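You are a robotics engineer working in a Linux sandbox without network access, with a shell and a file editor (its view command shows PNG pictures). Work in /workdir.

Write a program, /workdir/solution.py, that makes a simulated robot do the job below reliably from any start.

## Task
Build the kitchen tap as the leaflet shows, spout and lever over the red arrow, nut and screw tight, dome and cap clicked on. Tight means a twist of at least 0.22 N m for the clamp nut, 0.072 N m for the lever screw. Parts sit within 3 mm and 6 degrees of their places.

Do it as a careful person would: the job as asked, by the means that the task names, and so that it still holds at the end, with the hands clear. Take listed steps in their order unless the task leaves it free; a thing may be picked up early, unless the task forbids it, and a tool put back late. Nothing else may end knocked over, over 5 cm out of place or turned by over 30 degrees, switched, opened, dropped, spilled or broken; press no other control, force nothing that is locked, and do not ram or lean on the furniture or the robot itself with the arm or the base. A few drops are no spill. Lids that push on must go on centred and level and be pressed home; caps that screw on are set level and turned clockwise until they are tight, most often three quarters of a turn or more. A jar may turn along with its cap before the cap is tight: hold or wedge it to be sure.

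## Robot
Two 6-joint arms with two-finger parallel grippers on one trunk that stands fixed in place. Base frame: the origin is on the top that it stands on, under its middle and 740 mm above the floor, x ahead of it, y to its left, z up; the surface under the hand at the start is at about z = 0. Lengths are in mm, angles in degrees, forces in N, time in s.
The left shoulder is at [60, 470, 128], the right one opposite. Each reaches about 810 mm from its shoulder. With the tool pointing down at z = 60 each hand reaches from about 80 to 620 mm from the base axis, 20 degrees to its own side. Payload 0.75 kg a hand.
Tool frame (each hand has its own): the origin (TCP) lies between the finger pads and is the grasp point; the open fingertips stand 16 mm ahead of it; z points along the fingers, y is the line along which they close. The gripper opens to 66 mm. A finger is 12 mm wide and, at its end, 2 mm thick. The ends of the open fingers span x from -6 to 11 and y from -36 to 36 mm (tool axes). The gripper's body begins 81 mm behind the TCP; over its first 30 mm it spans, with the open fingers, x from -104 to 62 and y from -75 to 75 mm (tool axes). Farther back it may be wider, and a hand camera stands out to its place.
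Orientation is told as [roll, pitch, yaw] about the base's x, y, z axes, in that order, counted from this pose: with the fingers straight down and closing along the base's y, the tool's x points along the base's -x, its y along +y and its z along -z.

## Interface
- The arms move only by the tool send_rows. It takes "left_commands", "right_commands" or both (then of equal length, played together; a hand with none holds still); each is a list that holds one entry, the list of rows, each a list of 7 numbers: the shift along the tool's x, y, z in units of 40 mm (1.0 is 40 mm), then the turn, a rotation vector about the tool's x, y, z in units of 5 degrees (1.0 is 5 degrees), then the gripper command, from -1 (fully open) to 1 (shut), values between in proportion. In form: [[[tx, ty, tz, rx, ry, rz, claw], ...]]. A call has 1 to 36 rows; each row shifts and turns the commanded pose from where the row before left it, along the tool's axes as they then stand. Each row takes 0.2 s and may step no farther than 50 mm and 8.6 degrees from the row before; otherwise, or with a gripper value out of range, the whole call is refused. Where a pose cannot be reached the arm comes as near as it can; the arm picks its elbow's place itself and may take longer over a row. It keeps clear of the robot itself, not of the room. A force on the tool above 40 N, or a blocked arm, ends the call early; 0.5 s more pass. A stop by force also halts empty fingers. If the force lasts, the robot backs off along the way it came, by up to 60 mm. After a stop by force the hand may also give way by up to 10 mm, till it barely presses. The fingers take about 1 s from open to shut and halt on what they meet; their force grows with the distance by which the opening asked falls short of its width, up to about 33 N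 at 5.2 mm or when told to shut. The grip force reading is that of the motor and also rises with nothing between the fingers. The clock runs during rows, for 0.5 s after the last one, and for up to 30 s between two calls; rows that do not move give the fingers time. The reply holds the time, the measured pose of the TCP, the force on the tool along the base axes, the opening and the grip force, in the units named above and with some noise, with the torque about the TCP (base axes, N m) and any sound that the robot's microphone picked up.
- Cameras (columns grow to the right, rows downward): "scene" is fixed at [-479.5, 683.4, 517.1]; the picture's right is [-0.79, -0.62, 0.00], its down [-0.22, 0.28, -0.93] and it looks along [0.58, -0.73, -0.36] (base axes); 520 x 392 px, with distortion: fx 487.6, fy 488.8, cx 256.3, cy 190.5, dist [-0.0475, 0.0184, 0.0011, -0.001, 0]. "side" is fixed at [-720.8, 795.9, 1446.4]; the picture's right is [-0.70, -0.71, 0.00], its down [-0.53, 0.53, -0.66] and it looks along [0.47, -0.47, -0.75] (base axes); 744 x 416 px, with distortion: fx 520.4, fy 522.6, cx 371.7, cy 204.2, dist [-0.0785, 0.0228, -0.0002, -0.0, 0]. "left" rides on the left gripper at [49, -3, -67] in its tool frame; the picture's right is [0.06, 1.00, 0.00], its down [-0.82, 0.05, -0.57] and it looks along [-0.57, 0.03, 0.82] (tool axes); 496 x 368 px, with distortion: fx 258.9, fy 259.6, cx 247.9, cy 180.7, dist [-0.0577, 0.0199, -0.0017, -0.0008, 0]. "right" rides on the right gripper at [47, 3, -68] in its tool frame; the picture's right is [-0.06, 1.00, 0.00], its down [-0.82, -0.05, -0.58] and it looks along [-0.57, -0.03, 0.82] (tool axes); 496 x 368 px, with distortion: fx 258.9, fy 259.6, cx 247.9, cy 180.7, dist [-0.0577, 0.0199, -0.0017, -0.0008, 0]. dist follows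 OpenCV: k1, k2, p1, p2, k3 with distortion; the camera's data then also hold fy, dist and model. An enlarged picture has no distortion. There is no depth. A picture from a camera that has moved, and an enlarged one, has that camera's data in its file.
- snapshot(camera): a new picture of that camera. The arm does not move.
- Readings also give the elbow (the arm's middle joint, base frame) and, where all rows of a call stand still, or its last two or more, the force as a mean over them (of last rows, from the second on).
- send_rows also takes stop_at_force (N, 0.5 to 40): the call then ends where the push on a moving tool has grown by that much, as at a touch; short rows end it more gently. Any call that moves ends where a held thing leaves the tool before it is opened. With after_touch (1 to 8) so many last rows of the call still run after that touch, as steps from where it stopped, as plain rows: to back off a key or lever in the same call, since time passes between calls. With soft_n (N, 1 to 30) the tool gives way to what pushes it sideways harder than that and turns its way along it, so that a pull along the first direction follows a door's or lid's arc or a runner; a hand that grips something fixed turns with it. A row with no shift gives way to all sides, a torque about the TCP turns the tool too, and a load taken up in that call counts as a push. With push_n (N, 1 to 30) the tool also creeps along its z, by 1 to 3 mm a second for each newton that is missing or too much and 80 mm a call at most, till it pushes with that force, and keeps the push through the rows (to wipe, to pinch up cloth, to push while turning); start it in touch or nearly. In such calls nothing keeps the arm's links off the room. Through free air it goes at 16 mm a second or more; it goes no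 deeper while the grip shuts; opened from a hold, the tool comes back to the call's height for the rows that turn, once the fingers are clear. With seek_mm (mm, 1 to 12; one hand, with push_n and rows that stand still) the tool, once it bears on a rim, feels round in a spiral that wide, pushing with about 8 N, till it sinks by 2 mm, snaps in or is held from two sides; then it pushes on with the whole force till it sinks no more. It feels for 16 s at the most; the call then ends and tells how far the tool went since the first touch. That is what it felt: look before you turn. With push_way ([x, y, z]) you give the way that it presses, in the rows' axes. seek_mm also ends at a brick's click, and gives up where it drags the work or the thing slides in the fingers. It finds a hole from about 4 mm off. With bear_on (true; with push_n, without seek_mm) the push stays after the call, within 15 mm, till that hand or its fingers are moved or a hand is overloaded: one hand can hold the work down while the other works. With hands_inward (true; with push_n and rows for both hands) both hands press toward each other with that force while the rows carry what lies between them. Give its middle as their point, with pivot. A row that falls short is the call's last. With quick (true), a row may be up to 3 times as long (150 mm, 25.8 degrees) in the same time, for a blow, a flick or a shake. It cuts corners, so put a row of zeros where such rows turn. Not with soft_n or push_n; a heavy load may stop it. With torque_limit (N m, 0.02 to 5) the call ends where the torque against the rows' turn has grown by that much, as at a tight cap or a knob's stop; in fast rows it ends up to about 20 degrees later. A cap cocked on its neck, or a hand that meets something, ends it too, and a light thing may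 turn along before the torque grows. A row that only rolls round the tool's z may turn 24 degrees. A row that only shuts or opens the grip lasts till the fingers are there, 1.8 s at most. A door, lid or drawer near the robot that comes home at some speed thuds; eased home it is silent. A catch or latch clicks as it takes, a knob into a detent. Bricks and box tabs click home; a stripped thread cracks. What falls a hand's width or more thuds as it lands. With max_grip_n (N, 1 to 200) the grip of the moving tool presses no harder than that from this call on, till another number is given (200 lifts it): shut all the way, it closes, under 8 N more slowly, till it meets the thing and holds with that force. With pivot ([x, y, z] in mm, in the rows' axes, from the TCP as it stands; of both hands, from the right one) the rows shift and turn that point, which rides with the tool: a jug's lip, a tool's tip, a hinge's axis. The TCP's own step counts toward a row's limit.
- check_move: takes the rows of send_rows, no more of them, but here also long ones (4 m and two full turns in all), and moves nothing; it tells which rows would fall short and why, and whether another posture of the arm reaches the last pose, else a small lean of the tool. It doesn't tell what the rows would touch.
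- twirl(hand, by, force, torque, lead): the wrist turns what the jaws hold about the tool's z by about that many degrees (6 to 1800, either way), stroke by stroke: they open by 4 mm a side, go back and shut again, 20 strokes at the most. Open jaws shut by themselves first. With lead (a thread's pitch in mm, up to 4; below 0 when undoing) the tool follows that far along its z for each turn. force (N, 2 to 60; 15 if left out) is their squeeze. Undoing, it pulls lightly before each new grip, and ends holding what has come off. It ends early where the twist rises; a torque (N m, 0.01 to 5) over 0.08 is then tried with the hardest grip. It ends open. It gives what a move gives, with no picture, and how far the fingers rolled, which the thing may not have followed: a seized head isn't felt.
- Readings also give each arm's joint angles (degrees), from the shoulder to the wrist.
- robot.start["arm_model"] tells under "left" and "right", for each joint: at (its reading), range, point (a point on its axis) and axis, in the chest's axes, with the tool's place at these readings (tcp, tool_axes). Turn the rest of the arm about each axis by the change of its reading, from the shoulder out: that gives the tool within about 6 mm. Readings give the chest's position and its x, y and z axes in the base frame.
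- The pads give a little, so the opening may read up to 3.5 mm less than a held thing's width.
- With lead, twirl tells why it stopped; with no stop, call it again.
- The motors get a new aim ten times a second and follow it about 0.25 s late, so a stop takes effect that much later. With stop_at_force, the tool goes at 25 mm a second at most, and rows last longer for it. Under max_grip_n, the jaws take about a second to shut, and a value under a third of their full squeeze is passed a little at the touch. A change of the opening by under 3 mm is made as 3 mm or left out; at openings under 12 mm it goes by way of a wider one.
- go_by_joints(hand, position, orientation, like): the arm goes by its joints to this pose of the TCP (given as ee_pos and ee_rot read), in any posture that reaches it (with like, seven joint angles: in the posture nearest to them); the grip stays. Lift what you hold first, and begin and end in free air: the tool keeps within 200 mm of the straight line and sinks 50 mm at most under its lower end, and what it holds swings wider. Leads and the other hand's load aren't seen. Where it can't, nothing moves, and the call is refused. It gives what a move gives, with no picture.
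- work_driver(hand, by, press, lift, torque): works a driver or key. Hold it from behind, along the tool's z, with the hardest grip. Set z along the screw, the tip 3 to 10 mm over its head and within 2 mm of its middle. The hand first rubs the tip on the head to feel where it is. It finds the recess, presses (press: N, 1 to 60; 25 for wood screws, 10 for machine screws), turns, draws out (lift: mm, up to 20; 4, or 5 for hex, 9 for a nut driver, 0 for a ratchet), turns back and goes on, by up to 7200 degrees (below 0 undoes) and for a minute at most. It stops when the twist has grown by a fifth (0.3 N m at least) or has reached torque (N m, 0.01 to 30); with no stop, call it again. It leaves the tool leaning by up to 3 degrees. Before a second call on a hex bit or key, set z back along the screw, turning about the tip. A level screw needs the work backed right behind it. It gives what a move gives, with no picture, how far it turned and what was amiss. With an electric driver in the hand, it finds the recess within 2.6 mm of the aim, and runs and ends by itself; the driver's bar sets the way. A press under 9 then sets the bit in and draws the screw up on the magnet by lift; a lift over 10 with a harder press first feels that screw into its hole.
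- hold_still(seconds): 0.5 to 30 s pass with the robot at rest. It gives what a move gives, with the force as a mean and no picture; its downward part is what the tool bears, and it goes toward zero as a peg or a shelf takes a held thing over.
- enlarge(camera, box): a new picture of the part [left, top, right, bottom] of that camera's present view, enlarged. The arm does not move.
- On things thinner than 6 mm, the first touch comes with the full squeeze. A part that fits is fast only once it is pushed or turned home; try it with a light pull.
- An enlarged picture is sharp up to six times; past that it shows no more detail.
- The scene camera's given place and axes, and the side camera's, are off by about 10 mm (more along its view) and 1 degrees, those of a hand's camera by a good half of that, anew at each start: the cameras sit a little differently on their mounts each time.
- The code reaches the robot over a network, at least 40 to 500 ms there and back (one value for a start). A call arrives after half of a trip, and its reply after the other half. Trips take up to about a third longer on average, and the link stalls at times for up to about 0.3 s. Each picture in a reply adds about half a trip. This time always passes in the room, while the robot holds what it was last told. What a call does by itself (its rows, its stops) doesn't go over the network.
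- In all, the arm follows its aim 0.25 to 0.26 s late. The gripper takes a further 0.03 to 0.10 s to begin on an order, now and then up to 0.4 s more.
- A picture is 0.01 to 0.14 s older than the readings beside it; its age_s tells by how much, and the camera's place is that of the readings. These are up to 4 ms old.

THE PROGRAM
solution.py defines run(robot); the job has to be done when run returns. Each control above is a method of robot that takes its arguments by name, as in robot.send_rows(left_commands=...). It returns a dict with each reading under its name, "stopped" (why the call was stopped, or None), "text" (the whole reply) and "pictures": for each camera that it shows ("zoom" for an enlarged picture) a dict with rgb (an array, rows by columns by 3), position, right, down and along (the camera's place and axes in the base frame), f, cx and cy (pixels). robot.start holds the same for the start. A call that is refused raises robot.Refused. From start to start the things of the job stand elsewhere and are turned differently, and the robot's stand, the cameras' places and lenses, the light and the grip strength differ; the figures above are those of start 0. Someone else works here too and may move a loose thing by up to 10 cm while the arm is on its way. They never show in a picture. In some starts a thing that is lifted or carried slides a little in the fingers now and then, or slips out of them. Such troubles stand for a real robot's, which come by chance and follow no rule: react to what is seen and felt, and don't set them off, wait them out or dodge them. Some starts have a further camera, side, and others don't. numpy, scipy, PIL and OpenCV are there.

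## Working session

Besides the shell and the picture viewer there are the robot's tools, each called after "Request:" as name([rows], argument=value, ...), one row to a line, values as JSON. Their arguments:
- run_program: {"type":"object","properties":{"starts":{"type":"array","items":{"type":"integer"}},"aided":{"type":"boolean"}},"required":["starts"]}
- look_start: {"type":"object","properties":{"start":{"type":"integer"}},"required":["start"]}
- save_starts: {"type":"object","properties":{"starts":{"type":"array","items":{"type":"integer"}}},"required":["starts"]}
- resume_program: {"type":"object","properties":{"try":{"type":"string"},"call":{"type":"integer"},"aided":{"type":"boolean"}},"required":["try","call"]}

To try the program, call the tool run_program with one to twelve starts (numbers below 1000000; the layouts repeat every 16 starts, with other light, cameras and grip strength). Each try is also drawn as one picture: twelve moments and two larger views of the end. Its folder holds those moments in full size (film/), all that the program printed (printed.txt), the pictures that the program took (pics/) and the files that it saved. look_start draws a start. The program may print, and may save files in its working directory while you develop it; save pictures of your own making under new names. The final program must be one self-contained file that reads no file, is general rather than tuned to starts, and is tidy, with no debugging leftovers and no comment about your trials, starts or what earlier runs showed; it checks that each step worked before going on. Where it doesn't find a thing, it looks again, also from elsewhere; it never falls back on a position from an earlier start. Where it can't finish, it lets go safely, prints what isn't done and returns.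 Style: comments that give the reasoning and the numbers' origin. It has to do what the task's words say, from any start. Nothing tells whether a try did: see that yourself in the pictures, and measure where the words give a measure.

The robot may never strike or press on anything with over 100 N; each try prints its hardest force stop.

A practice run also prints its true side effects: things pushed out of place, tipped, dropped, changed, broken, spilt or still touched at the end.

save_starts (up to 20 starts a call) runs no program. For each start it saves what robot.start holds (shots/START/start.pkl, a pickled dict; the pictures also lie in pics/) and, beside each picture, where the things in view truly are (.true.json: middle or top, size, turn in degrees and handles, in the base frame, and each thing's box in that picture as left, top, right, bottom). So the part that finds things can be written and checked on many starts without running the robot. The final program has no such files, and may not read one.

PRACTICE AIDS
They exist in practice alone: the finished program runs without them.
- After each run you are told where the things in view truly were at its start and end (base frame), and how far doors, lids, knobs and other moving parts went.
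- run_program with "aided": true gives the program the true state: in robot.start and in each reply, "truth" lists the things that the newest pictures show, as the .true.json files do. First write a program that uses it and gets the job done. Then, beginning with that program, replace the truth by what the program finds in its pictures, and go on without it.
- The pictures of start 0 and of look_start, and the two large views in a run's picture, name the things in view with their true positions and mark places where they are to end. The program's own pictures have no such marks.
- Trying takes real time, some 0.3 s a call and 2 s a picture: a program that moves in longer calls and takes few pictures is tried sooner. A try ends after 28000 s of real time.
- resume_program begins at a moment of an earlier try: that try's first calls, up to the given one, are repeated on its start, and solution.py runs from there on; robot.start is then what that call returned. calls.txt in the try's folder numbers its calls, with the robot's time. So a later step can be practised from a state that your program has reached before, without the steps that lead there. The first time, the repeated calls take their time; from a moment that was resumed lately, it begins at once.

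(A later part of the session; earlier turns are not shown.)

```bash
cd /workdir && cat src/90_job.py; cat dev/x2.py dev/tr.py dev/aid.py dev/dbg.py
```

```text
# ---------------------------------------------------------------- building the tap

# Tightening: the torque that the task asks, the grip for running the thread down, which slips before
# it can strip it, the thread's pitch, and the fingertips' height over the part's origin.
Thread = collections.namedtuple("Thread", "torque squeeze pitch tips")
THREADS = {NUT: Thread(0.22, 12, 1.5, 5), SCREW: Thread(0.072, 25, 0.8, 0.8)}
WRIST_FRICTION = 0.025  # what the wrist reads while it turns freely
PUSH_HOME = 31  # push fits take up to 25 N, and friction adds to the reading
# Where the fingertips press a part down: how far apart they are, and the height of its top face there.
SHOULDERS = {BASE_RING: (48, 10), SPOUT: (46, 48), SLIP_RING: (46, 5), CARTRIDGE: (17, 48), DOME: (36, 24),
             LEVER: (16, 18), CAP: (0, 10.5)}


class Job(Handling):

    def __init__(self, robot):
        super().__init__(robot)
        self.done, self.twists = [], {}

    def on_tap(self, part):
        T = self.places.get(part)
        return T is not None and np.linalg.norm((T - self.stand)[:2, 3]) < 5 and T[2, 3] > SLAB_TOP - 3

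    def make_room(self, part):
        """Move a part now if the tap, once built that far, would keep both hands from it."""
        later = self.room(part, before(part))
        if part in self.places and not any(self.grips(arm, part, self.places[part], later, False) for arm in self.arms):
            self.locate(part)
            self.bring(part)

    def fetch(self, part):
        self.locate(part)
        for _ in range(3):
            grip = self.fitting_grip(part, self.places[part], self.room(part))
            if grip is not None:
                return self.take(self.fitter, part, grip)
            self.bring(part)
        raise Trouble(f"the {part.name} cannot be taken in the way that it has to go on")

    def put_on(self, part):
        arm, top, foot = self.fitter, self.level_with_top(part), Z * part.corners[:, 2].min()

        def lower(height, step, force):
            arm.sink(at(height), apply(arm.held, foot), step, force)
            return (arm.tool @ arm.held)[2, 3] - height

        def at(height):
            return shift(aside + Z * (height - part.seat)) @ goals[0] @ inv(arm.held)

        for miss in (0, 0, 0.8, -0.8, 0, 1.5, -1.5):  # a single camera is least sure of distance
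            aside, goals = np.zeros(3), self.ways_home(part, arm.held)
            if not goals:
                raise Trouble(f"the {part.name} cannot go on as it is held")
            self.hover(arm, at(top - 10), 24)
            sure = self.check_hold(arm)
            arm.settle(at(top + 9), apply(arm.held, foot), across=1.0, tries=5)
            if not (self.check_hold(arm) or sure):
                raise Trouble(f"the {part.name} sits askew in the fingers")
            sight = unit(apply(arm.tool @ arm.held, foot) - (arm.tool @ arm.mount)[:3, 3])
            aside = miss * unit(sight * [1, 1, 0]) + self.hole_offset(part)
            arm.heard = ""
            if top > part.entry + 10:
                lower(part.entry + 7, 4, TOUCH)
            if lower(part.entry - 5, 0.9 if part is SCREW else 1.5, TOUCH) < 3 or part is CAP:
                break
            height = (arm.tool @ arm.held)[2, 3]
            if part is SCREW and height > part.entry + 1:
                # Its tip is on the lever now, which tells where on the line of sight it is.
                farther = np.clip((top - 0.8 - height) / min(sight[2], -0.3), -2, 2)
                arm.held = inv(arm.tool) @ shift(sight * farther) @ arm.tool @ arm.held
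            arm.relax()
            arm.lift(top + 10 - height)
        else:
            raise Trouble(f"the {part.name} does not find its way on")
        force = PUSH_HOME if part is CARTRIDGE else TOUCH + 2
        lower(part.seat + 5, 2 if part is SCREW else 5, force)
        lower(part.seat - 2, 2, force)
        if part in (DOME, CAP):
            arm.press(apply(arm.held, foot), PUSH_HOME)
        self.let_go(arm, 20 if part in THREADS else 45)

    def hole_offset(self, part):
        """The lever has play on its stem, so its hole is looked for, in one picture with the screw."""
        if part is not SCREW:
            return np.zeros(3)
        view = self.fitter.look(self.home(SCREW)[:3, 3], 22)
        fit = fit_part(view, LEVER, [self.places[LEVER]], 3, [2, 2, 1, 1.5, 1.5, 1])
        offset = (apply(fit.pose, Z * (SCREW.seat - LEVER.seat)) - self.stand[:3, 3]) * [1, 1, 0]
        return offset.clip(-2, 2) * (fit.share > 0.6)

    def straddle(self, part, T):
        """Bring the open fingers down round a part on the tap, unless they are there already.

        They must stay off the part's seat: drawn down on it by the thread, they rub and feign a twist.
        """
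        arm, middle = self.fitter, TIP * Z

        def astray():
            move, twist = arm.miss(T, middle)
            return math.hypot(*move[:2]) > 1.5 or np.linalg.norm(twist) > 3 or apply(arm.tool, middle)[2] < part.seat

        arm.opening = self.opening_for(part)
        for _ in range(5):
            if astray():
                if apply(arm.tool, middle)[2] < T[2, 3]:
                    arm.lift(12)
                self.hover(arm, T, max(16, LEVER.entry + 24 - T[2, 3]))
                arm.settle(shift(Z * 16) @ T, middle, across=1.0, tries=6)
                arm.sink(shift(Z * 5) @ T, middle, 3, TOUCH)
            if arm.sink(T, middle, 1.0, TOUCH) < 1 and not astray():
                return arm.steady()
        raise Trouble(f"the fingers do not get round the {part.name}")

    def tighten(self, part):
        """Turn the nut or the screw in strokes of the wrist. Returns the twist that it bore in the end."""
        arm, thread = self.fitter, THREADS[part]
        flats, proud = heading(self.places[part]), self.places[part][2, 3] - part.seat
        starts = [shift(apply(self.home(part), Z * thread.tips)) @ attitude(flats + yaw) @ shift((-OFF_AXIS, 0, -TIP[2]))
                  for yaw in range(0, 360, part.period or 5)]
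        start = max((T for T in starts if arm.solve(T, 6) is not None), key=lambda T: arm.solve(T)[5], default=None)
        if start is None:
            raise Trouble(f"the {part.name} is out of reach")
        stiff, pulls = False, []
        for _ in range(36):  # the screw needs nine strokes of 300 degrees
            self.straddle(part, shift(Z * max(0, proud - 2)) @ start)
            wound = arm.aim[5]
            arm.grip(0, max_grip_n=200 if stiff else thread.squeeze)
            if abs(arm.width - part.span) > 3.5:
                raise Trouble(f"the {part.name} is not between the fingers")
            if stiff:
                twist = self.pull_tight(thread.torque)
                stiff, pulls = (True, pulls + [twist]) if twist else (False, [])
            else:
                stopped = arm.roll(wound + 140, 15, torque_limit=0.8 * thread.torque)
                proud -= thread.pitch * (wound - arm.q[5]) / 360
                stiff = stopped or arm.twist > thread.torque or proud < -1.5
            lost = arm.width < part.span - 3.5
            arm.grip(self.opening_for(part), max_grip_n=200)
            if lost:  # fingers that snap off the head can turn it back
                pulls = []
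                arm.lift(15)
            elif len(pulls) == 5 or len(pulls) > 1 and pulls[-1] > 1.4 * thread.torque:
                arm.lift(45)
                return max(pulls[1:])
            arm.roll(arm.aim[5] - wound)
        raise Trouble(f"the {part.name} turns but does not get tight")

    def pull_tight(self, torque):
        """Turn on in small steps. Returns the twist reached, or 0 if the thread still runs freely.

        On the screw the fingers slip, and bite best as the head's corners pass, so this goes on for 60 degrees.
        """
        arm, felt, best = self.fitter, [], 0.001
        began = arm.tool[:2, 3]
        while len(felt) < 40 and best <= 1.4 * torque and np.linalg.norm(arm.tool[:2, 3] - began) < 3:
            arm.roll(1.5)
            felt.append(arm.twist - WRIST_FRICTION)
            best = max(best, np.mean(felt[-5:]) - 0.04 / math.sqrt(len(felt[-5:])))  # less twice the noise
            if len(felt) > 6 and np.mean(felt[1:]) < 0.4 * torque:
                return 0
        return best

    def feel_screw(self):
        """The screw's pose on the tap, by a touch on its head; in pictures its mirror image misleads."""
        arm, head = self.fitter, SCREW.corners[:, 2].max()
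        grip = shift(Z * head) @ DOWN @ shift(-TIP)
        arm.opening = 0
        for goal in self.ways_home(SCREW, inv(grip))[:1]:
            self.hover(arm, goal @ grip, 24)
            arm.settle(shift(Z * 12) @ goal @ grip, across=1.0, tries=6)
            proud = arm.sink(shift(-4 * Z) @ goal @ grip, TIP, 1.0, TOUCH + 1) - 3.2  # the pads give 0.8 mm
            arm.relax()
            arm.lift(30)
            if proud > -2:
                self.places[SCREW] = shift(Z * proud) @ self.home(SCREW)
                return shift(Z * proud)
        self.last_seen[SCREW] = self.places.pop(SCREW)[:3, 3]
        raise Trouble("the screw is not in the lever")

    def tamp(self, part):
        """Press a part home with the fingertips on its top."""
        arm, (arm.opening, height) = self.fitter, SHOULDERS[part]
        for yaw in part.yaws:
            grip = shift(Z * height) @ attitude(yaw) @ shift(-TIP)
            for goal in self.ways_home(part, inv(grip))[:1]:
                above = max(self.level_with_top(part) - height, self.places[part][2, 3]) - part.seat
                above += 28 if part is CARTRIDGE else 10  # clear of its stem
                self.hover(arm, goal @ grip, above + 10)
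                arm.settle(shift(Z * above) @ goal @ grip, across=0.8, tries=6)
                arm.sink(shift(-2 * Z) @ goal @ grip, TIP, 2.5, 2 * TOUCH)
                arm.press(TIP, PUSH_HOME + 3)
                arm.relax()
                return arm.lift(above + 30)
        raise Trouble(f"the {part.name} is out of reach")

    def align(self, part, angle):
        """Turn a part on the tap clockwise by a few degrees."""
        arm, T = self.fitter, self.places[part]
        grips = self.grips(arm, part, T, self.room(part, at_tap=True), True)
        if not grips:
            raise Trouble(f"the {part.name} is out of reach")
        arm.opening = self.opening_for(part)
        self.hover(arm, T @ grips[0], HOVER)
        self.close_on(arm, part, grips[0])
        goal = arm.q[5] - angle
        for _ in range(4):
            arm.roll(np.clip(arm.q[5] - goal, -4, 4))
            if abs(arm.q[5] - goal) < 0.4 or abs(arm.twist) > 0.3:
                break
        self.let_go(arm)

    def measure(self, part):
        """Look at the tap from the side, where heights show, for the part's pose on it."""
        if part is SCREW:
            return self.feel_screw()
        arm, home = self.fitter, self.home(part)
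        arm.opening = FULL_OPENING
        for q in itertools.islice(self.clear_viewpoints(arm, home[:3, 3], (200,), (-25,)), 0, 9, 4):
            self.travel(arm, q)
            fit = fit_on_tap(arm.look(apply(home, part.corners), 12), part, home)
            if fit.share > 0.4:
                self.places[part] = same_way(part, fit.pose, home)
                return inv(home) @ self.places[part]
        self.last_seen[part] = self.places.pop(part)[:3, 3]
        raise Trouble(f"the {part.name} is not on the tap")

    def install(self, part):
        """Put a part on, unless it is there, and work on it till it is seen to be home."""
        arm = self.fitter
        if not self.on_tap(part):
            self.fetch(part)
            self.put_on(part)
        elif part in THREADS:
            self.measure(part)
        if part in THREADS:
            self.twists[part] = self.tighten(part)
        for attempt in range(4):
            off = self.measure(part)
            if part.period == 360 and abs(heading(off)) > 3:  # half of what the task allows, as for the height
                self.align(part, heading(off))
            elif off[2, 3] < 1.5 and (arm.clicked or part not in (DOME, CAP) or attempt > 1):
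                return self.done.append(part)
            elif part in THREADS:
                break
            else:
                self.tamp(part)
        raise Trouble(f"the {part.name} does not go home")

    def recover(self):
        """After trouble: empty hands go up and open; what is still held goes back on the bench."""
        for arm in self.arms:
            if arm.part and not arm.holding:
                self.last_seen[arm.part], arm.part = arm.tool[:3, 3], None
            if arm.tool[2, 3] < 220:
                arm.relax()
                if not arm.part:
                    arm.grip(arm.width + 10)
                arm.lift(50)
            if arm.part:
                goal = self.staging_place(arm, arm.part, arm.held)
                if goal is None:
                    raise Trouble(f"there is no place to put the {arm.part.name} down")
                self.set_down(arm, goal)

    def persist(self, step, part, tries=8):
        for attempt in range(tries):
            try:
                if attempt:
                    self.recover()
                return step(part)
            except Trouble as trouble:
                last = trouble
        raise last

    def build(self):
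        self.get_bearings()
        self.survey()
        self.calibrate(self.other(self.fitter), (190, 230), (0, 15, 30), 3)
        self.calibrate(self.fitter, (170, 200), (-30, -12, 6, 24), 6)
        for part in PARTS:
            self.persist(self.make_room, part)
        for part in PARTS:
            self.persist(self.install, part)
def locate(c, part):
    c.robot.snapshot(camera='scene'); D.views.append(dict(side='scene', clock=D.clock))
    name = [n for n, (p, _) in NAMES.items() if p is part][0]
    if part in c.last_seen:
        at = c.last_seen.pop(part) * [1, 1, 0]; arm = c.nearest(at)[0]; arm.opening = 66
        c.travel(arm, next(c.clear_viewpoints(arm, at, (300,), (24, 12, 36)))); arm.picture((0, 0), (1, 1)); log('LOST', part.name, tr(part), len(D.views) - 1)
    T = c.places[part] = true_pose(D.truth[name])
    if part is SCREW:
        mid = part.corners.mean(0); at = apply(T, mid); arm = c.nearest(at)[0]
        c.travel(arm, next(c.clear_viewpoints(arm, at, (170,), (24, 12, 36))))
        gs = [shift((at - apply(g, mid)) * [1, 1, 0]) @ g for g in (turn(Z * yaw) @ part.rests[0] for yaw in range(0, 360, 12))]
        c.places[part] = fit_part(arm.look([at], 22), part, gs, 8, LYING).pose
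Job.locate = locate; Job.survey = aided_survey
_lg = Job.let_go
def let_go(c, arm, *a):
    if arm.part in (SCREW, CAP) and arm.tool[2, 3] > 100: arm.look([apply(c.stand, Z * 168)], 22); log('pic', len(D.views) - 1, tr(arm.part))
    _lg(c, arm, *a)
Job.let_go = let_go
_st = Job.straddle
def straddle(c, part, T):
    _st(c, part, T)
    if part is SCREW: c.fitter.look([c.home(part)[:3, 3] + Z * 5], 25); log('pic', len(D.views) - 1, tr(part))
Job.straddle = straddle
def main(robot):
    c = Job(robot); c.persist = functools.partial(c.persist, tries=3); c.build()
    log('FINAL', [tr(p) for p in (SPOUT, LEVER, SCREW, CAP)])
    for a in c.arms: c.park(a)
trace(Job, 'take', 'bring', 'set_down', 'let_go', 'put_on', 'tighten', 'straddle', 'pull_tight', 'recover', 'locate', 'tamp', 'align')
trace(Arm, 'press')
_grip = Arm.grip
def grip(self, *a, **k): _grip(self, *a, **k); log('grip', r1(a), k.get('max_grip_n', ''), 'w', self.width, 'F', np.round(self.force), 'tip', r1(apply(self.tool, TIP * Z)))
Arm.grip = grip
_sink = Arm.sink
def sink(self, T, point, step, force):
    n = D.calls; r = _sink(self, T, point, step, force); m = self.miss(T, point)
    log('sink', r1(apply(T, point)[2]), 'n', D.calls - n, 'miss', r1(m[0]), r1(m[1]), 'F', np.round(self.force)); return r
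Arm.sink = sink
_roll = Arm.roll
def roll(self, a, *b, **k):
    r = _roll(self, a, *b, **k); log('roll' if abs(a) > 5 else '. [roll]', r1(a), 'q6', r1(self.q[5]), 'tw', round(self.twist, 3), 'tip', r1(apply(self.tool, TIP * Z) - D.cell.stand[:3, 3]), 'F', np.round(self.force), 'w', self.width); return r
Arm.roll = roll
_ch = Handling.check_hold
def check_hold(self, arm):
    h = arm.held; r = _ch(self, arm); log('hold change', r1(to_six(inv(h) @ arm.held)), 'w', arm.width, 'true', tr(arm.part)); return r
Handling.check_hold = check_hold
_measure = Job.measure
def measure(self, part):
    try: r = _measure(self, part); log('RESULT', part.name, ps(r), tr(part), self.fitter.heard); return r
    except Trouble: log('RESULT', part.name, 'none', tr(part)); raise
Job.measure = measure
_install = Job.install
def install(self, part): log('=====', part.name, tr(part), f'#{D.calls}'); return _install(self, part)
Job.install = install
NAMES = {'base ring': (BASE_RING, (0, 0, 5)), 'tap spout': (SPOUT, (83, 0, 42.5)), 'slip ring': (SLIP_RING, (0, 0, 2.7)), 'tap cartridge': (CARTRIDGE, (-1.5, 0, 33)),
         'clamp nut': (NUT, (0, 0, 7)), 'dome cover': (DOME, (0, 0, 12.3)), 'tap lever': (LEVER, (33, 0, 9)), 'lever screw': (SCREW, (0, 0, -5)), 'lever cap': (CAP, (0, 0, 5.2))}
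def true_pose(t): return shift(t['centre']) @ turn(Z * (t['yaw'] + 180)) @ turn(Y * t['tilt']) @ shift(-np.array(NAMES[t['name']][1], float))
def refresh(c):
    c.robot.snapshot(camera='scene'); D.views.append(dict(side='scene', clock=D.clock))
    for n, (p, _) in NAMES.items():
        if p not in c.fitted and n in D.truth: c.places[p] = true_pose(D.truth[n])
def tr(part):
    t = [D.truth.get(n) for n, (p, _) in NAMES.items() if p is part][0]
    return t and (t['centre'], wrap(t['yaw'] + 180), t['tilt'], t['foot_top_z'])
def aided_survey(c):
    for n, (p, _) in NAMES.items():
        if n in D.truth: c.places[p] = true_pose(D.truth[n])
    d = np.array(D.truth['cross screwdriver']['centre']) * [1, 1, 0]; t = D.truth['leaflet']; s = c.stand[:3, 3]
    leaf = grid(np.arange(-210, 211, 8), 0, np.arange(0, 266, 8)); leaf[:, 1] = -97 + leaf[:, 2] * 0.5
    c.clutter = np.vstack([apply(shift(np.array(t['centre']) * [1, 1, 0]) @ turn(Z * t['yaw']), leaf), Prism(20, 0, 212, '').skin() + d, Prism(box(-22, 22, 45), 0, 70, '').skin() + d,
        Prism(box(-22, 22, 45), 0, 25, '').skin() + d + [0, 45, 0], Prism(box(-20, 20, 20), 0, 52, '').skin() + s + [65, 350, 0], Prism(box(-14, 14, 28), 0, 10, '').skin() + s + [-60, 260, 0]])
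def peek(c, point=None, r=70):
    """the fixed scene camera, enlarged on the tap"""
    p = c.robot.start['pictures']['scene']; d = (apply(c.stand, Z * 130) if point is None else point) - p['position']; z = d @ p['along']
    u = np.array([p['cx'] + p['f'] * (d @ p['right']) / z, p['cy'] + p['f'] * (d @ p['down']) / z]); h = max(r * p['f'] / z, 33) * np.array([1.33, 1]); S = np.array(p['rgb'].shape[1::-1])
    u = np.clip(u, h, S - h); c.robot.enlarge(camera='scene', box=[int(v) for v in (*(u - h), *(u + h))]); D.views.append(dict(side='scene', clock=D.clock)); log('peek', len(D.views) - 1)
def quick_scan():
    def scan(self, arm, spots):
        for spot in spots:
            self.travel(arm, next(self.clear_viewpoints(arm, np.r_[spot, 0], (365, 400), (24, 16)))); self.overviews.append(arm.picture((0, 0), (1, 1)))
    Cell.scan = scan

# ======== development only ========
import pickle, os, time, traceback
np.set_printoptions(precision=2, suppress=True, linewidth=220)
class D:
    f = None; clock = 0; n = 0; truth = {}; depth = 0; L = []; views = []; calls = 0; cell = None; text = ''; snaps = {}
def log(*a):
    if D.f is None: D.f = open('trace.txt', 'w')
    print(f'{D.clock:6.1f}', ' ' * D.depth, *a, file=D.f, flush=True)
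def r1(v): return np.round(np.asarray(v, float), 1)
def ps(T): return f'{r1(T[:3, 3])} h{heading(T):.1f} l{lean(T):.1f}'
class Log:
    def __init__(s, robot):
        s.r = robot; s.start = robot.start; s.Refused = robot.Refused; s.add('start', {}, robot.start)
    def add(s, name, kw, r):
        q = {k: v for k, v in r.items() if k not in ('pictures', 'text')}
        q['pictures'] = {c: {k: v for k, v in p.items() if k != 'rgb'} for c, p in r.get('pictures', {}).items()}
        D.L.append((name, kw, q)); D.clock = r.get('clock', D.clock); D.calls += 1
        for t in r.get('truth', []): D.truth[t['name']] = t
        if name not in ('start', 'enlarge', 'snapshot'):
            ex = [l for l in r['text'].split('\n') if not l.startswith(('left_', 'right_', 'chest', 'clock', 'stops so')) and 'joints allow' not in l]
            if ex: log('>>', name, ' | '.join(ex)[:420])
    def __getattr__(s, name):
        def f(**kw):
            c = D.cell
            if c: D.snaps[D.calls] = dict({a.side: (a.aim.copy(), a.opening, a.part and a.part.name, a.held) for a in c.arms}, places={p.name: T for p, T in c.places.items()}, done=[p.name for p in c.done])
            r = getattr(s.r, name)(**kw); s.add(name, kw, r); return r
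        return f
def short(a):
    if isinstance(a, Arm): return a.side
    if isinstance(a, Part): return a.name
    if isinstance(a, Fit): return f'Fit({ps(a.pose)} s{a.share:.2f} n{a.count})'
    if isinstance(a, np.ndarray): return ps(a) if a.shape == (4, 4) else str(r1(a)) if a.size < 8 else '..'
    if isinstance(a, (float, np.floating)): return f'{a:.2f}'
    if isinstance(a, (int, bool, str, np.bool_, np.integer, type(None))): return str(a)
    if isinstance(a, tuple) and len(a) < 4: return '(' + ','.join(short(x) for x in a) + ')'
    return '.'
def trace(cls, *names, enter=True):
    for name in names:
        def make(fn, name):
            def g(self, *a, **k):
                head = f'{name}({",".join(short(x) for x in a)})'
                if enter: log(head, f'#{D.calls}'); D.depth += 1
                try: r = fn(self, *a, **k)
                except Trouble as e: log('!!', name, e); raise
                finally: D.depth -= enter
                if not enter: log(head, '->', short(r))
                elif r is not None: log(name, '->', short(r))
                return r
            return g
        if hasattr(cls, name): setattr(cls, name, make(getattr(cls, name), name))
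def draw(view, outline, T, camera=None, hidden=None, text='', im=None):
    o = Overlay(view, view.camera if camera is None else camera, outline, view.fingers() if hidden is None else hidden)
    im = view.rgb[:, :, ::-1].copy() if im is None else im
    _, at, _, _ = o.lay(T); _, found, _, cl = o.match(T, 2)
    for a, f, c in zip(at, found, cl): cv2.circle(im, tuple(np.round(a * 8).astype(int)), 7, (0, 255, 0) if c > 0 and np.linalg.norm(a - f) < 1.5 else (255, 0, 255), -1, cv2.LINE_AA, 3)
    cv2.putText(im, text, (3, 360), 0, .45, (0, 0, 255))
    return im
_picture = Arm.picture
def picture(self, *a):
    v = _picture(self, *a); v.index = len(D.views)
    D.views.append(dict(side=self.side, q=v.q, width=v.width, f=v.f, centre=v.centre, clock=D.clock, truth=dict(D.truth), part=self.part and self.part.name, held=self.held))
    return v
Arm.picture = picture
_fit_part = fit_part
def fit_part(view, part, *a, **k):
    fit = _fit_part(view, part, *a, **k)
    log(f'fit v{view.index}', part.name, short(fit)); D.views[view.index].setdefault('fits', []).append((part.name, fit.pose, fit.share, fit.count))
    return fit
_nudge = Arm.nudge
def nudge(self, move, twist=(0, 0, 0), point=TIP, *a, **k):
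    before = apply(self.tool, point); r = _nudge(self, move, twist, point, *a, **k)
    log('.', r1(move), r1(twist), 'got', r1(apply(self.tool, point) - before), 'at', r1(apply(self.tool, point)), 'F', np.round(self.force), 'M', np.round(self.moment, 2), 'w', self.width)
    return r
Arm.nudge = nudge
_settle = Arm.settle
def settle(self, T, point=TIP, *a, **k):
    n = D.calls; r = _settle(self, T, point, *a, **k); m = self.miss(T, point)
    log('settle', r, D.calls - n, r1(m[0]), r1(m[1])); return r
Arm.settle = settle
trace(Calibration, 'add_stand', 'add_fingers', enter=False)
def save():
    c = D.cell
    pickle.dump(D.L, open('log.pkl', 'wb'))
    pickle.dump(dict(snaps=D.snaps, overviews=[v.index for v in c.overviews], details=[v.index for v in c.details], views=D.views, errors={a.side: a.errors for a in c.arms}, stand=c.calibration and c.stand, clutter=c.clutter,
                     places={p.name: T for p, T in c.places.items()}), open('state.pkl', 'wb'))
_init = Cell.__init__
def init(self, robot): D.cell = self; _init(self, robot)
Cell.__init__ = init
real_run = globals().get('run')
def run(robot):
    t = time.process_time()
    try: main(Log(robot))
    except Exception: log(traceback.format_exc()); print("CRASH", traceback.format_exc()[-100:])
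    finally: log('cpu', round(time.process_time() - t)); save()
```

```bash
cd /workdir && cat dev/ds.py dev/t12.py dev/t13.py dev/smoke.py dev/o.sh dev/s.sh dev/pv.py; cat build.py; ls runs | tail -12
```

```text
"""survey dataset"""
from pv import *
exec(open('/workdir/dev/aid.py').read().split('def refresh')[0])
RUNS=sorted(glob.glob('/workdir/runs/023_*'))
def cell(run,cls=None):
    S,vs=views(run); c=(cls or Job)(S['robot']); c.arms=[S['arms']['left'],S['arms']['right']]
    c.calibration=Calibration(c.arms,S['stand']); c.overviews=[vs[i] for i in S['overviews'] if i<68]; c.details=[vs[i] for i in S['details']]
    T={}
    for v in vs[:68]: T.update(getattr(v,'truth',{}))
    c.truth=T; c.true={p:true_pose(T[n]) for n,(p,_) in NAMES.items() if n in T}; c.centres={p:np.array(T[n]['centre']) for n,(p,_) in NAMES.items() if n in T}; c.vs=vs; c.name=run[-2:]
    return c
from ds import *
from t1 import peaks
import t1,time
t1.BENCH_CORNER=BENCH_CORNER
ims=[]
for run in RUNS:
    c=cell(run); off=shift(np.r_[(c.stand[:2,3]-np.round((c.stand[:2,3]-[30,10])/50)*50-[30,10]),0]); t=time.time()
    known=[apply(off@T,s) for p,T in c.true.items() for s in p.solids]+[apply(c.stand,q.hull) for q in (SLAB,BODY)]
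    cl,top=map_clutter(c.overviews,known,c.body); t=time.time()-t
    L=c.truth['leaflet']; lt=off@shift(np.array(L['centre'])*[1,1,0])@turn(Z*L['yaw']); f=apply(inv(lt),cl[:54*36]); foot=f[f[:,2]<1]
    ch=Chart(c.details); v=ch.votes(SCREW,SCREW.rests[0])*np.kron(top,np.ones((5,5))); pk=peaks(v,40); d=[np.linalg.norm(q-c.centres[SCREW][:2]) for s,q in pk]; k=int(np.argmin(d))
    print(c.name,f'{t:.0f}s',len(cl),foot[[0,-1],:2].round().tolist(),f'screw #{k} d{d[k]:.0f} {pk[k][0]:.2f}',np.round([s for s,q in pk[:6]],2))
    h=np.zeros(top.shape); ij=((cl[:,:2]-BENCH_CORNER)/5).round().astype(int).clip(0,np.array(top.shape)-1); np.maximum.at(h,(ij[:,0],ij[:,1]),cl[:,2]+25)
    im=cv2.applyColorMap((h*.85).astype(np.uint8),cv2.COLORMAP_TURBO); im[~top&(h==0)]=90; im=cv2.resize(im,None,fx=2,fy=2,interpolation=0)
    for s,q in pk[:4]: cv2.circle(im,tuple(((q-BENCH_CORNER)*.4)[::-1].astype(int)),3,(255,255,255))
    for p,T in c.true.items(): cv2.circle(im,tuple(((apply(off,T[:3,3])[:2]-BENCH_CORNER)*.4)[::-1].astype(int)),int(p.span*.2),(0,255,0))
    ims.append(im[::-1,::-1])
mont(ims,'v/a.png',3,1)
from ds import *
import time
tab={}
_fl=lib.fit_lying
def fl(view,part,*a):
    f=_fl(view,part,*a); cur[part]=f; return f
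lib.fit_lying=fl
_fe=lib.fit_leaning
def fe(view,part,*a):
    f=_fe(view,part,*a); cur[part]=max(cur[part],f,key=lambda f:f.share); return f
lib.fit_leaning=fe
for run in RUNS[int(sys.argv[1])::2]:
    c=cell(run); seen=set()
    for v in c.vs:
        for n,T,s,k in getattr(v,'fits',[])[:1]:
            p=BYNAME[n]
            if v.part is None and T[2,3]<25 and p not in seen and (s>.45 or c.name in('43','45')):
                seen.add(p); cur={}; t=time.time(); who,f=identify(v,apply(T,p.mark)*[1,1,0]+[2,-2,0],PARTS) or (0,0); o=max((q for q in PARTS if q is not p),key=lambda q:cur[q].share)
                print(c.name,v.index,p.name,f'{cur[p].share:.2f} n{cur[p].count} (was {s:.2f}) l{lean(cur[p].pose):.0f} dh{wrap(heading(cur[p].pose)-heading(T),p.period or (360 if p is SCREW else 1)):.0f} next {o.name} {cur[o].share:.2f} l{lean(cur[o].pose):.0f} {time.time()-t:.0f}s','' if who is p else 'WRONG',flush=True)
"""runs solution.py against a kinematic stand-in with vision stubbed: catches plain coding slips"""
import sys,os,pickle,json,glob,numpy as np
os.makedirs('/tmp/smoke',exist_ok=True); os.chdir('/tmp/smoke')
G={'__name__':'sol'}; exec(compile(open('/workdir/solution.py').read(),'/workdir/solution.py','exec'),G); globals().update({k:v for k,v in G.items() if k!='__name__'})
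k=int(sys.argv[1]); truth={}
for f in glob.glob(f'/workdir/shots/{k}/pics/*.true.json'):
    j=json.load(open(f)); truth.update({t['name']:t for t in (j if isinstance(j,list) else j['things'])})
class R:
    class Refused(Exception): pass
    def __init__(s):
        s.start=pickle.load(open(f'/workdir/shots/{k}/start.pkl','rb')); s.start['truth']=list(truth.values()); s.t=0; s.turned=0
        s.ch={d:Chain(s.start,d) for d in('left','right')}; s.T={d:c.tool for d,c in s.ch.items()}; s.w={d:66 for d in s.ch}
    def reply(s):
        r=dict(clock=s.t,stopped=None,text='',heard='snap')
        for d,c in s.ch.items():
            q=c.inverse(s.T[d]); r.update({d+'_joint angles':np.insert(q,2,0).tolist(),d+'_ee_pos':s.T[d][:3,3].tolist(),d+'_ee_rot':Rotation.from_matrix((s.T[d]@DOWN)[:3,:3]).as_euler('xyz',degrees=True).tolist(),d+'_force':[0,0,1.],d+'_moment':[0,0,.5*(s.turned>900 and s.w[d]<50)],d+'_width':s.w[d]})
        return r
    def send_rows(s,**kw):
        for d in s.ch:
            for row in kw.get(d+'_commands',[[]])[0]:
                row=np.array(row); assert np.linalg.norm(row[:3])*40<=50 and np.linalg.norm(row[3:6])*5<=(8.6 if row[:5].any() else 24),row
                s.T[d]=s.T[d]@pose(rot(row[3:6]*5),row[:3]*40); s.t+=.2
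                if 'torque_limit' in kw: s.turned+=row[5]*5
                c=D.cell; a=c.arms[d=='right']; p=a.part or PARTS[min(len(c.done),8)]; s.w[d]=p.span if row[6]>.99 else (1-row[6])*33
        s.t+=.7; return s.reply()
    def go_by_joints(s,hand,position,orientation,like):
        s.T[hand]=pose(Rotation.from_euler('xyz',orientation,degrees=True).as_matrix(),position)@DOWN; return s.reply()
    def hold_still(s,seconds): return s.reply()
    def snapshot(s,camera): return dict(pictures={camera:s.start['pictures'][camera]},text='')
    def enlarge(s,camera,box):
        p=dict(s.start['pictures'][camera])
        if camera in s.ch:
            C=s.T[camera]@inv(s.ch[camera].tool)@camera_pose(p); p.update(position=C[:3,3],right=C[:3,0],down=C[:3,1],along=C[:3,2])
        return dict(pictures={'zoom':p},text='')
d=truth['cross screwdriver']['centre']; S=pose(rot(Z*90),[d[0]-129,d[1]+245,0])
G['spot_stand']=lambda v:S; Calibration.add_stand=Calibration.add_fingers=lambda *a:True
G['_fit_part']=lambda v,p,g,*a,**k:Fit(g[0],1.,50,np.eye(6))
Job.feel_screw=lambda s,f=Job.feel_screw:(s.fitter.__setattr__('sink',lambda *a:3.2),f(s),s.fitter.__delattr__('sink'))[1]
G['run'](R()); os.system('tail -n 14 trace.txt | cut -c1-170' if 'Traceback' in open('trace.txt').read() else 'tail -n 1 trace.txt')
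#!/bin/bash
# o.sh RUNPREFIX: overview of results and troubles
for d in runs/$1*; do echo "## $d"; grep -E 'RESULT|!!|FINAL|crack|thud|Error|tamp\(|align\(|cpu|NOT' $d/trace.txt | awk '{k=$0; sub(/^ *[0-9.]+ +/,"",k); if ($2=="!!") {if ($1==t) next; t=$1} print}' | sed 's/  */ /g; s/\[ /[/g; s/ \]/]/g; s/\.0\([],)]\)/\1/g; s/RESULT //' | cut -c1-${W:-130}; done
#!/bin/bash
# s.sh RUN from-regex to-regex [full]: section of the trace
awk -v a="$2" -v b="$3" 'p==0 && $0~a {p=1} p==1 {print} p==1 && $0~b && !($0~a) {exit}' runs/$1/trace.txt | { if [ -z "$4" ]; then grep -v '^ *[0-9.]* *\. \['; else cat; fi; } | sed 's/  */ /g; s/\[ /[/g; s/ \]/]/g; s/\.0\([],)]\)/\1/g; s/\. / /g; s/\.\]/]/g; s/(the readings are from after the stop)//; s/the commanded pose is now the measured one//' | cut -c1-${W:-140}
"""pv.py cols scale RUN idx[r].. RUN idx.. -> v/a.png: pictures by view index, with their fits drawn"""
from ol import *
def views(run):
    S=pickle.load(open(run+'/state.pkl','rb')); L=pickle.load(open(run+'/log.pkl','rb'))
    for c,p in L[0][2]['pictures'].items(): p['rgb']=cv2.imread(f'{run}/pics/000_{c}.png')[:,:,::-1]
    rb=Dummy(); rb.start=L[0][2]; arms={s:Arm(rb,s) for s in('left','right')}
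    for s,a in arms.items(): a.set_errors(S['errors'][s])
    files=sorted([f for f in glob.glob(run+'/pics/*.png') if not os.path.basename(f).startswith('000')],key=lambda f:int(os.path.basename(f).split('_')[0])); out=[]
    for d,f in zip(S['views'],files):
        v=View.__new__(View); v.__dict__.update(d); v.rgb=np.ascontiguousarray(cv2.imread(f)[:,:,::-1]); v.arm=arms.get(d['side']); v.part=BYNAME.get(d.get('part')); v.size=np.array(v.rgb.shape[1::-1]); v.index=len(out); v.file=f; out.append(v)
    S['arms']=arms; S['robot']=rb
    return S,out
BYNAME={p.name:p for p in PARTS}
if __name__=='__main__':
    ims=[]
    if os.path.exists('v/a.png'): os.remove('v/a.png')
    for i in sys.argv[3:]:
        if '_' in i: S,vs=views('runs/'+i); run=i; continue
        v=vs[int(i.rstrip('r'))]; im=v.rgb[:,:,::-1].copy()
        for n,T,s,c in ([] if i.endswith('r') else sorted(getattr(v,'fits',[]),key=lambda f:-f[2]*f[3])[:1]):
            if n in BYNAME: draw(v,BYNAME[n].outline,T,hidden=v.fingers(BYNAME[n]),im=im)
        cv2.putText(im,f'{run[9:]}:{v.index} t{v.clock:.0f}',(3,14),0,.5,(0,0,255)); ims.append(cv2.resize(im,(496,368)))
    mont(ims,'v/a.png',int(sys.argv[1]),float(sys.argv[2]))
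import sys,glob
src=''.join(open(f).read() for f in sorted(glob.glob('/workdir/src/*.py')))
open('/workdir/dev/lib.py','w').write(src)
open('/workdir/solution.py','w').write(src+''.join('\n'+open('/workdir/dev/'+f).read() for f in sys.argv[1:]))
022_start23
022_start28
023_start19
023_start23
023_start33
023_start34
023_start36
023_start41
023_start42
023_start43
023_start45
023_start46
```

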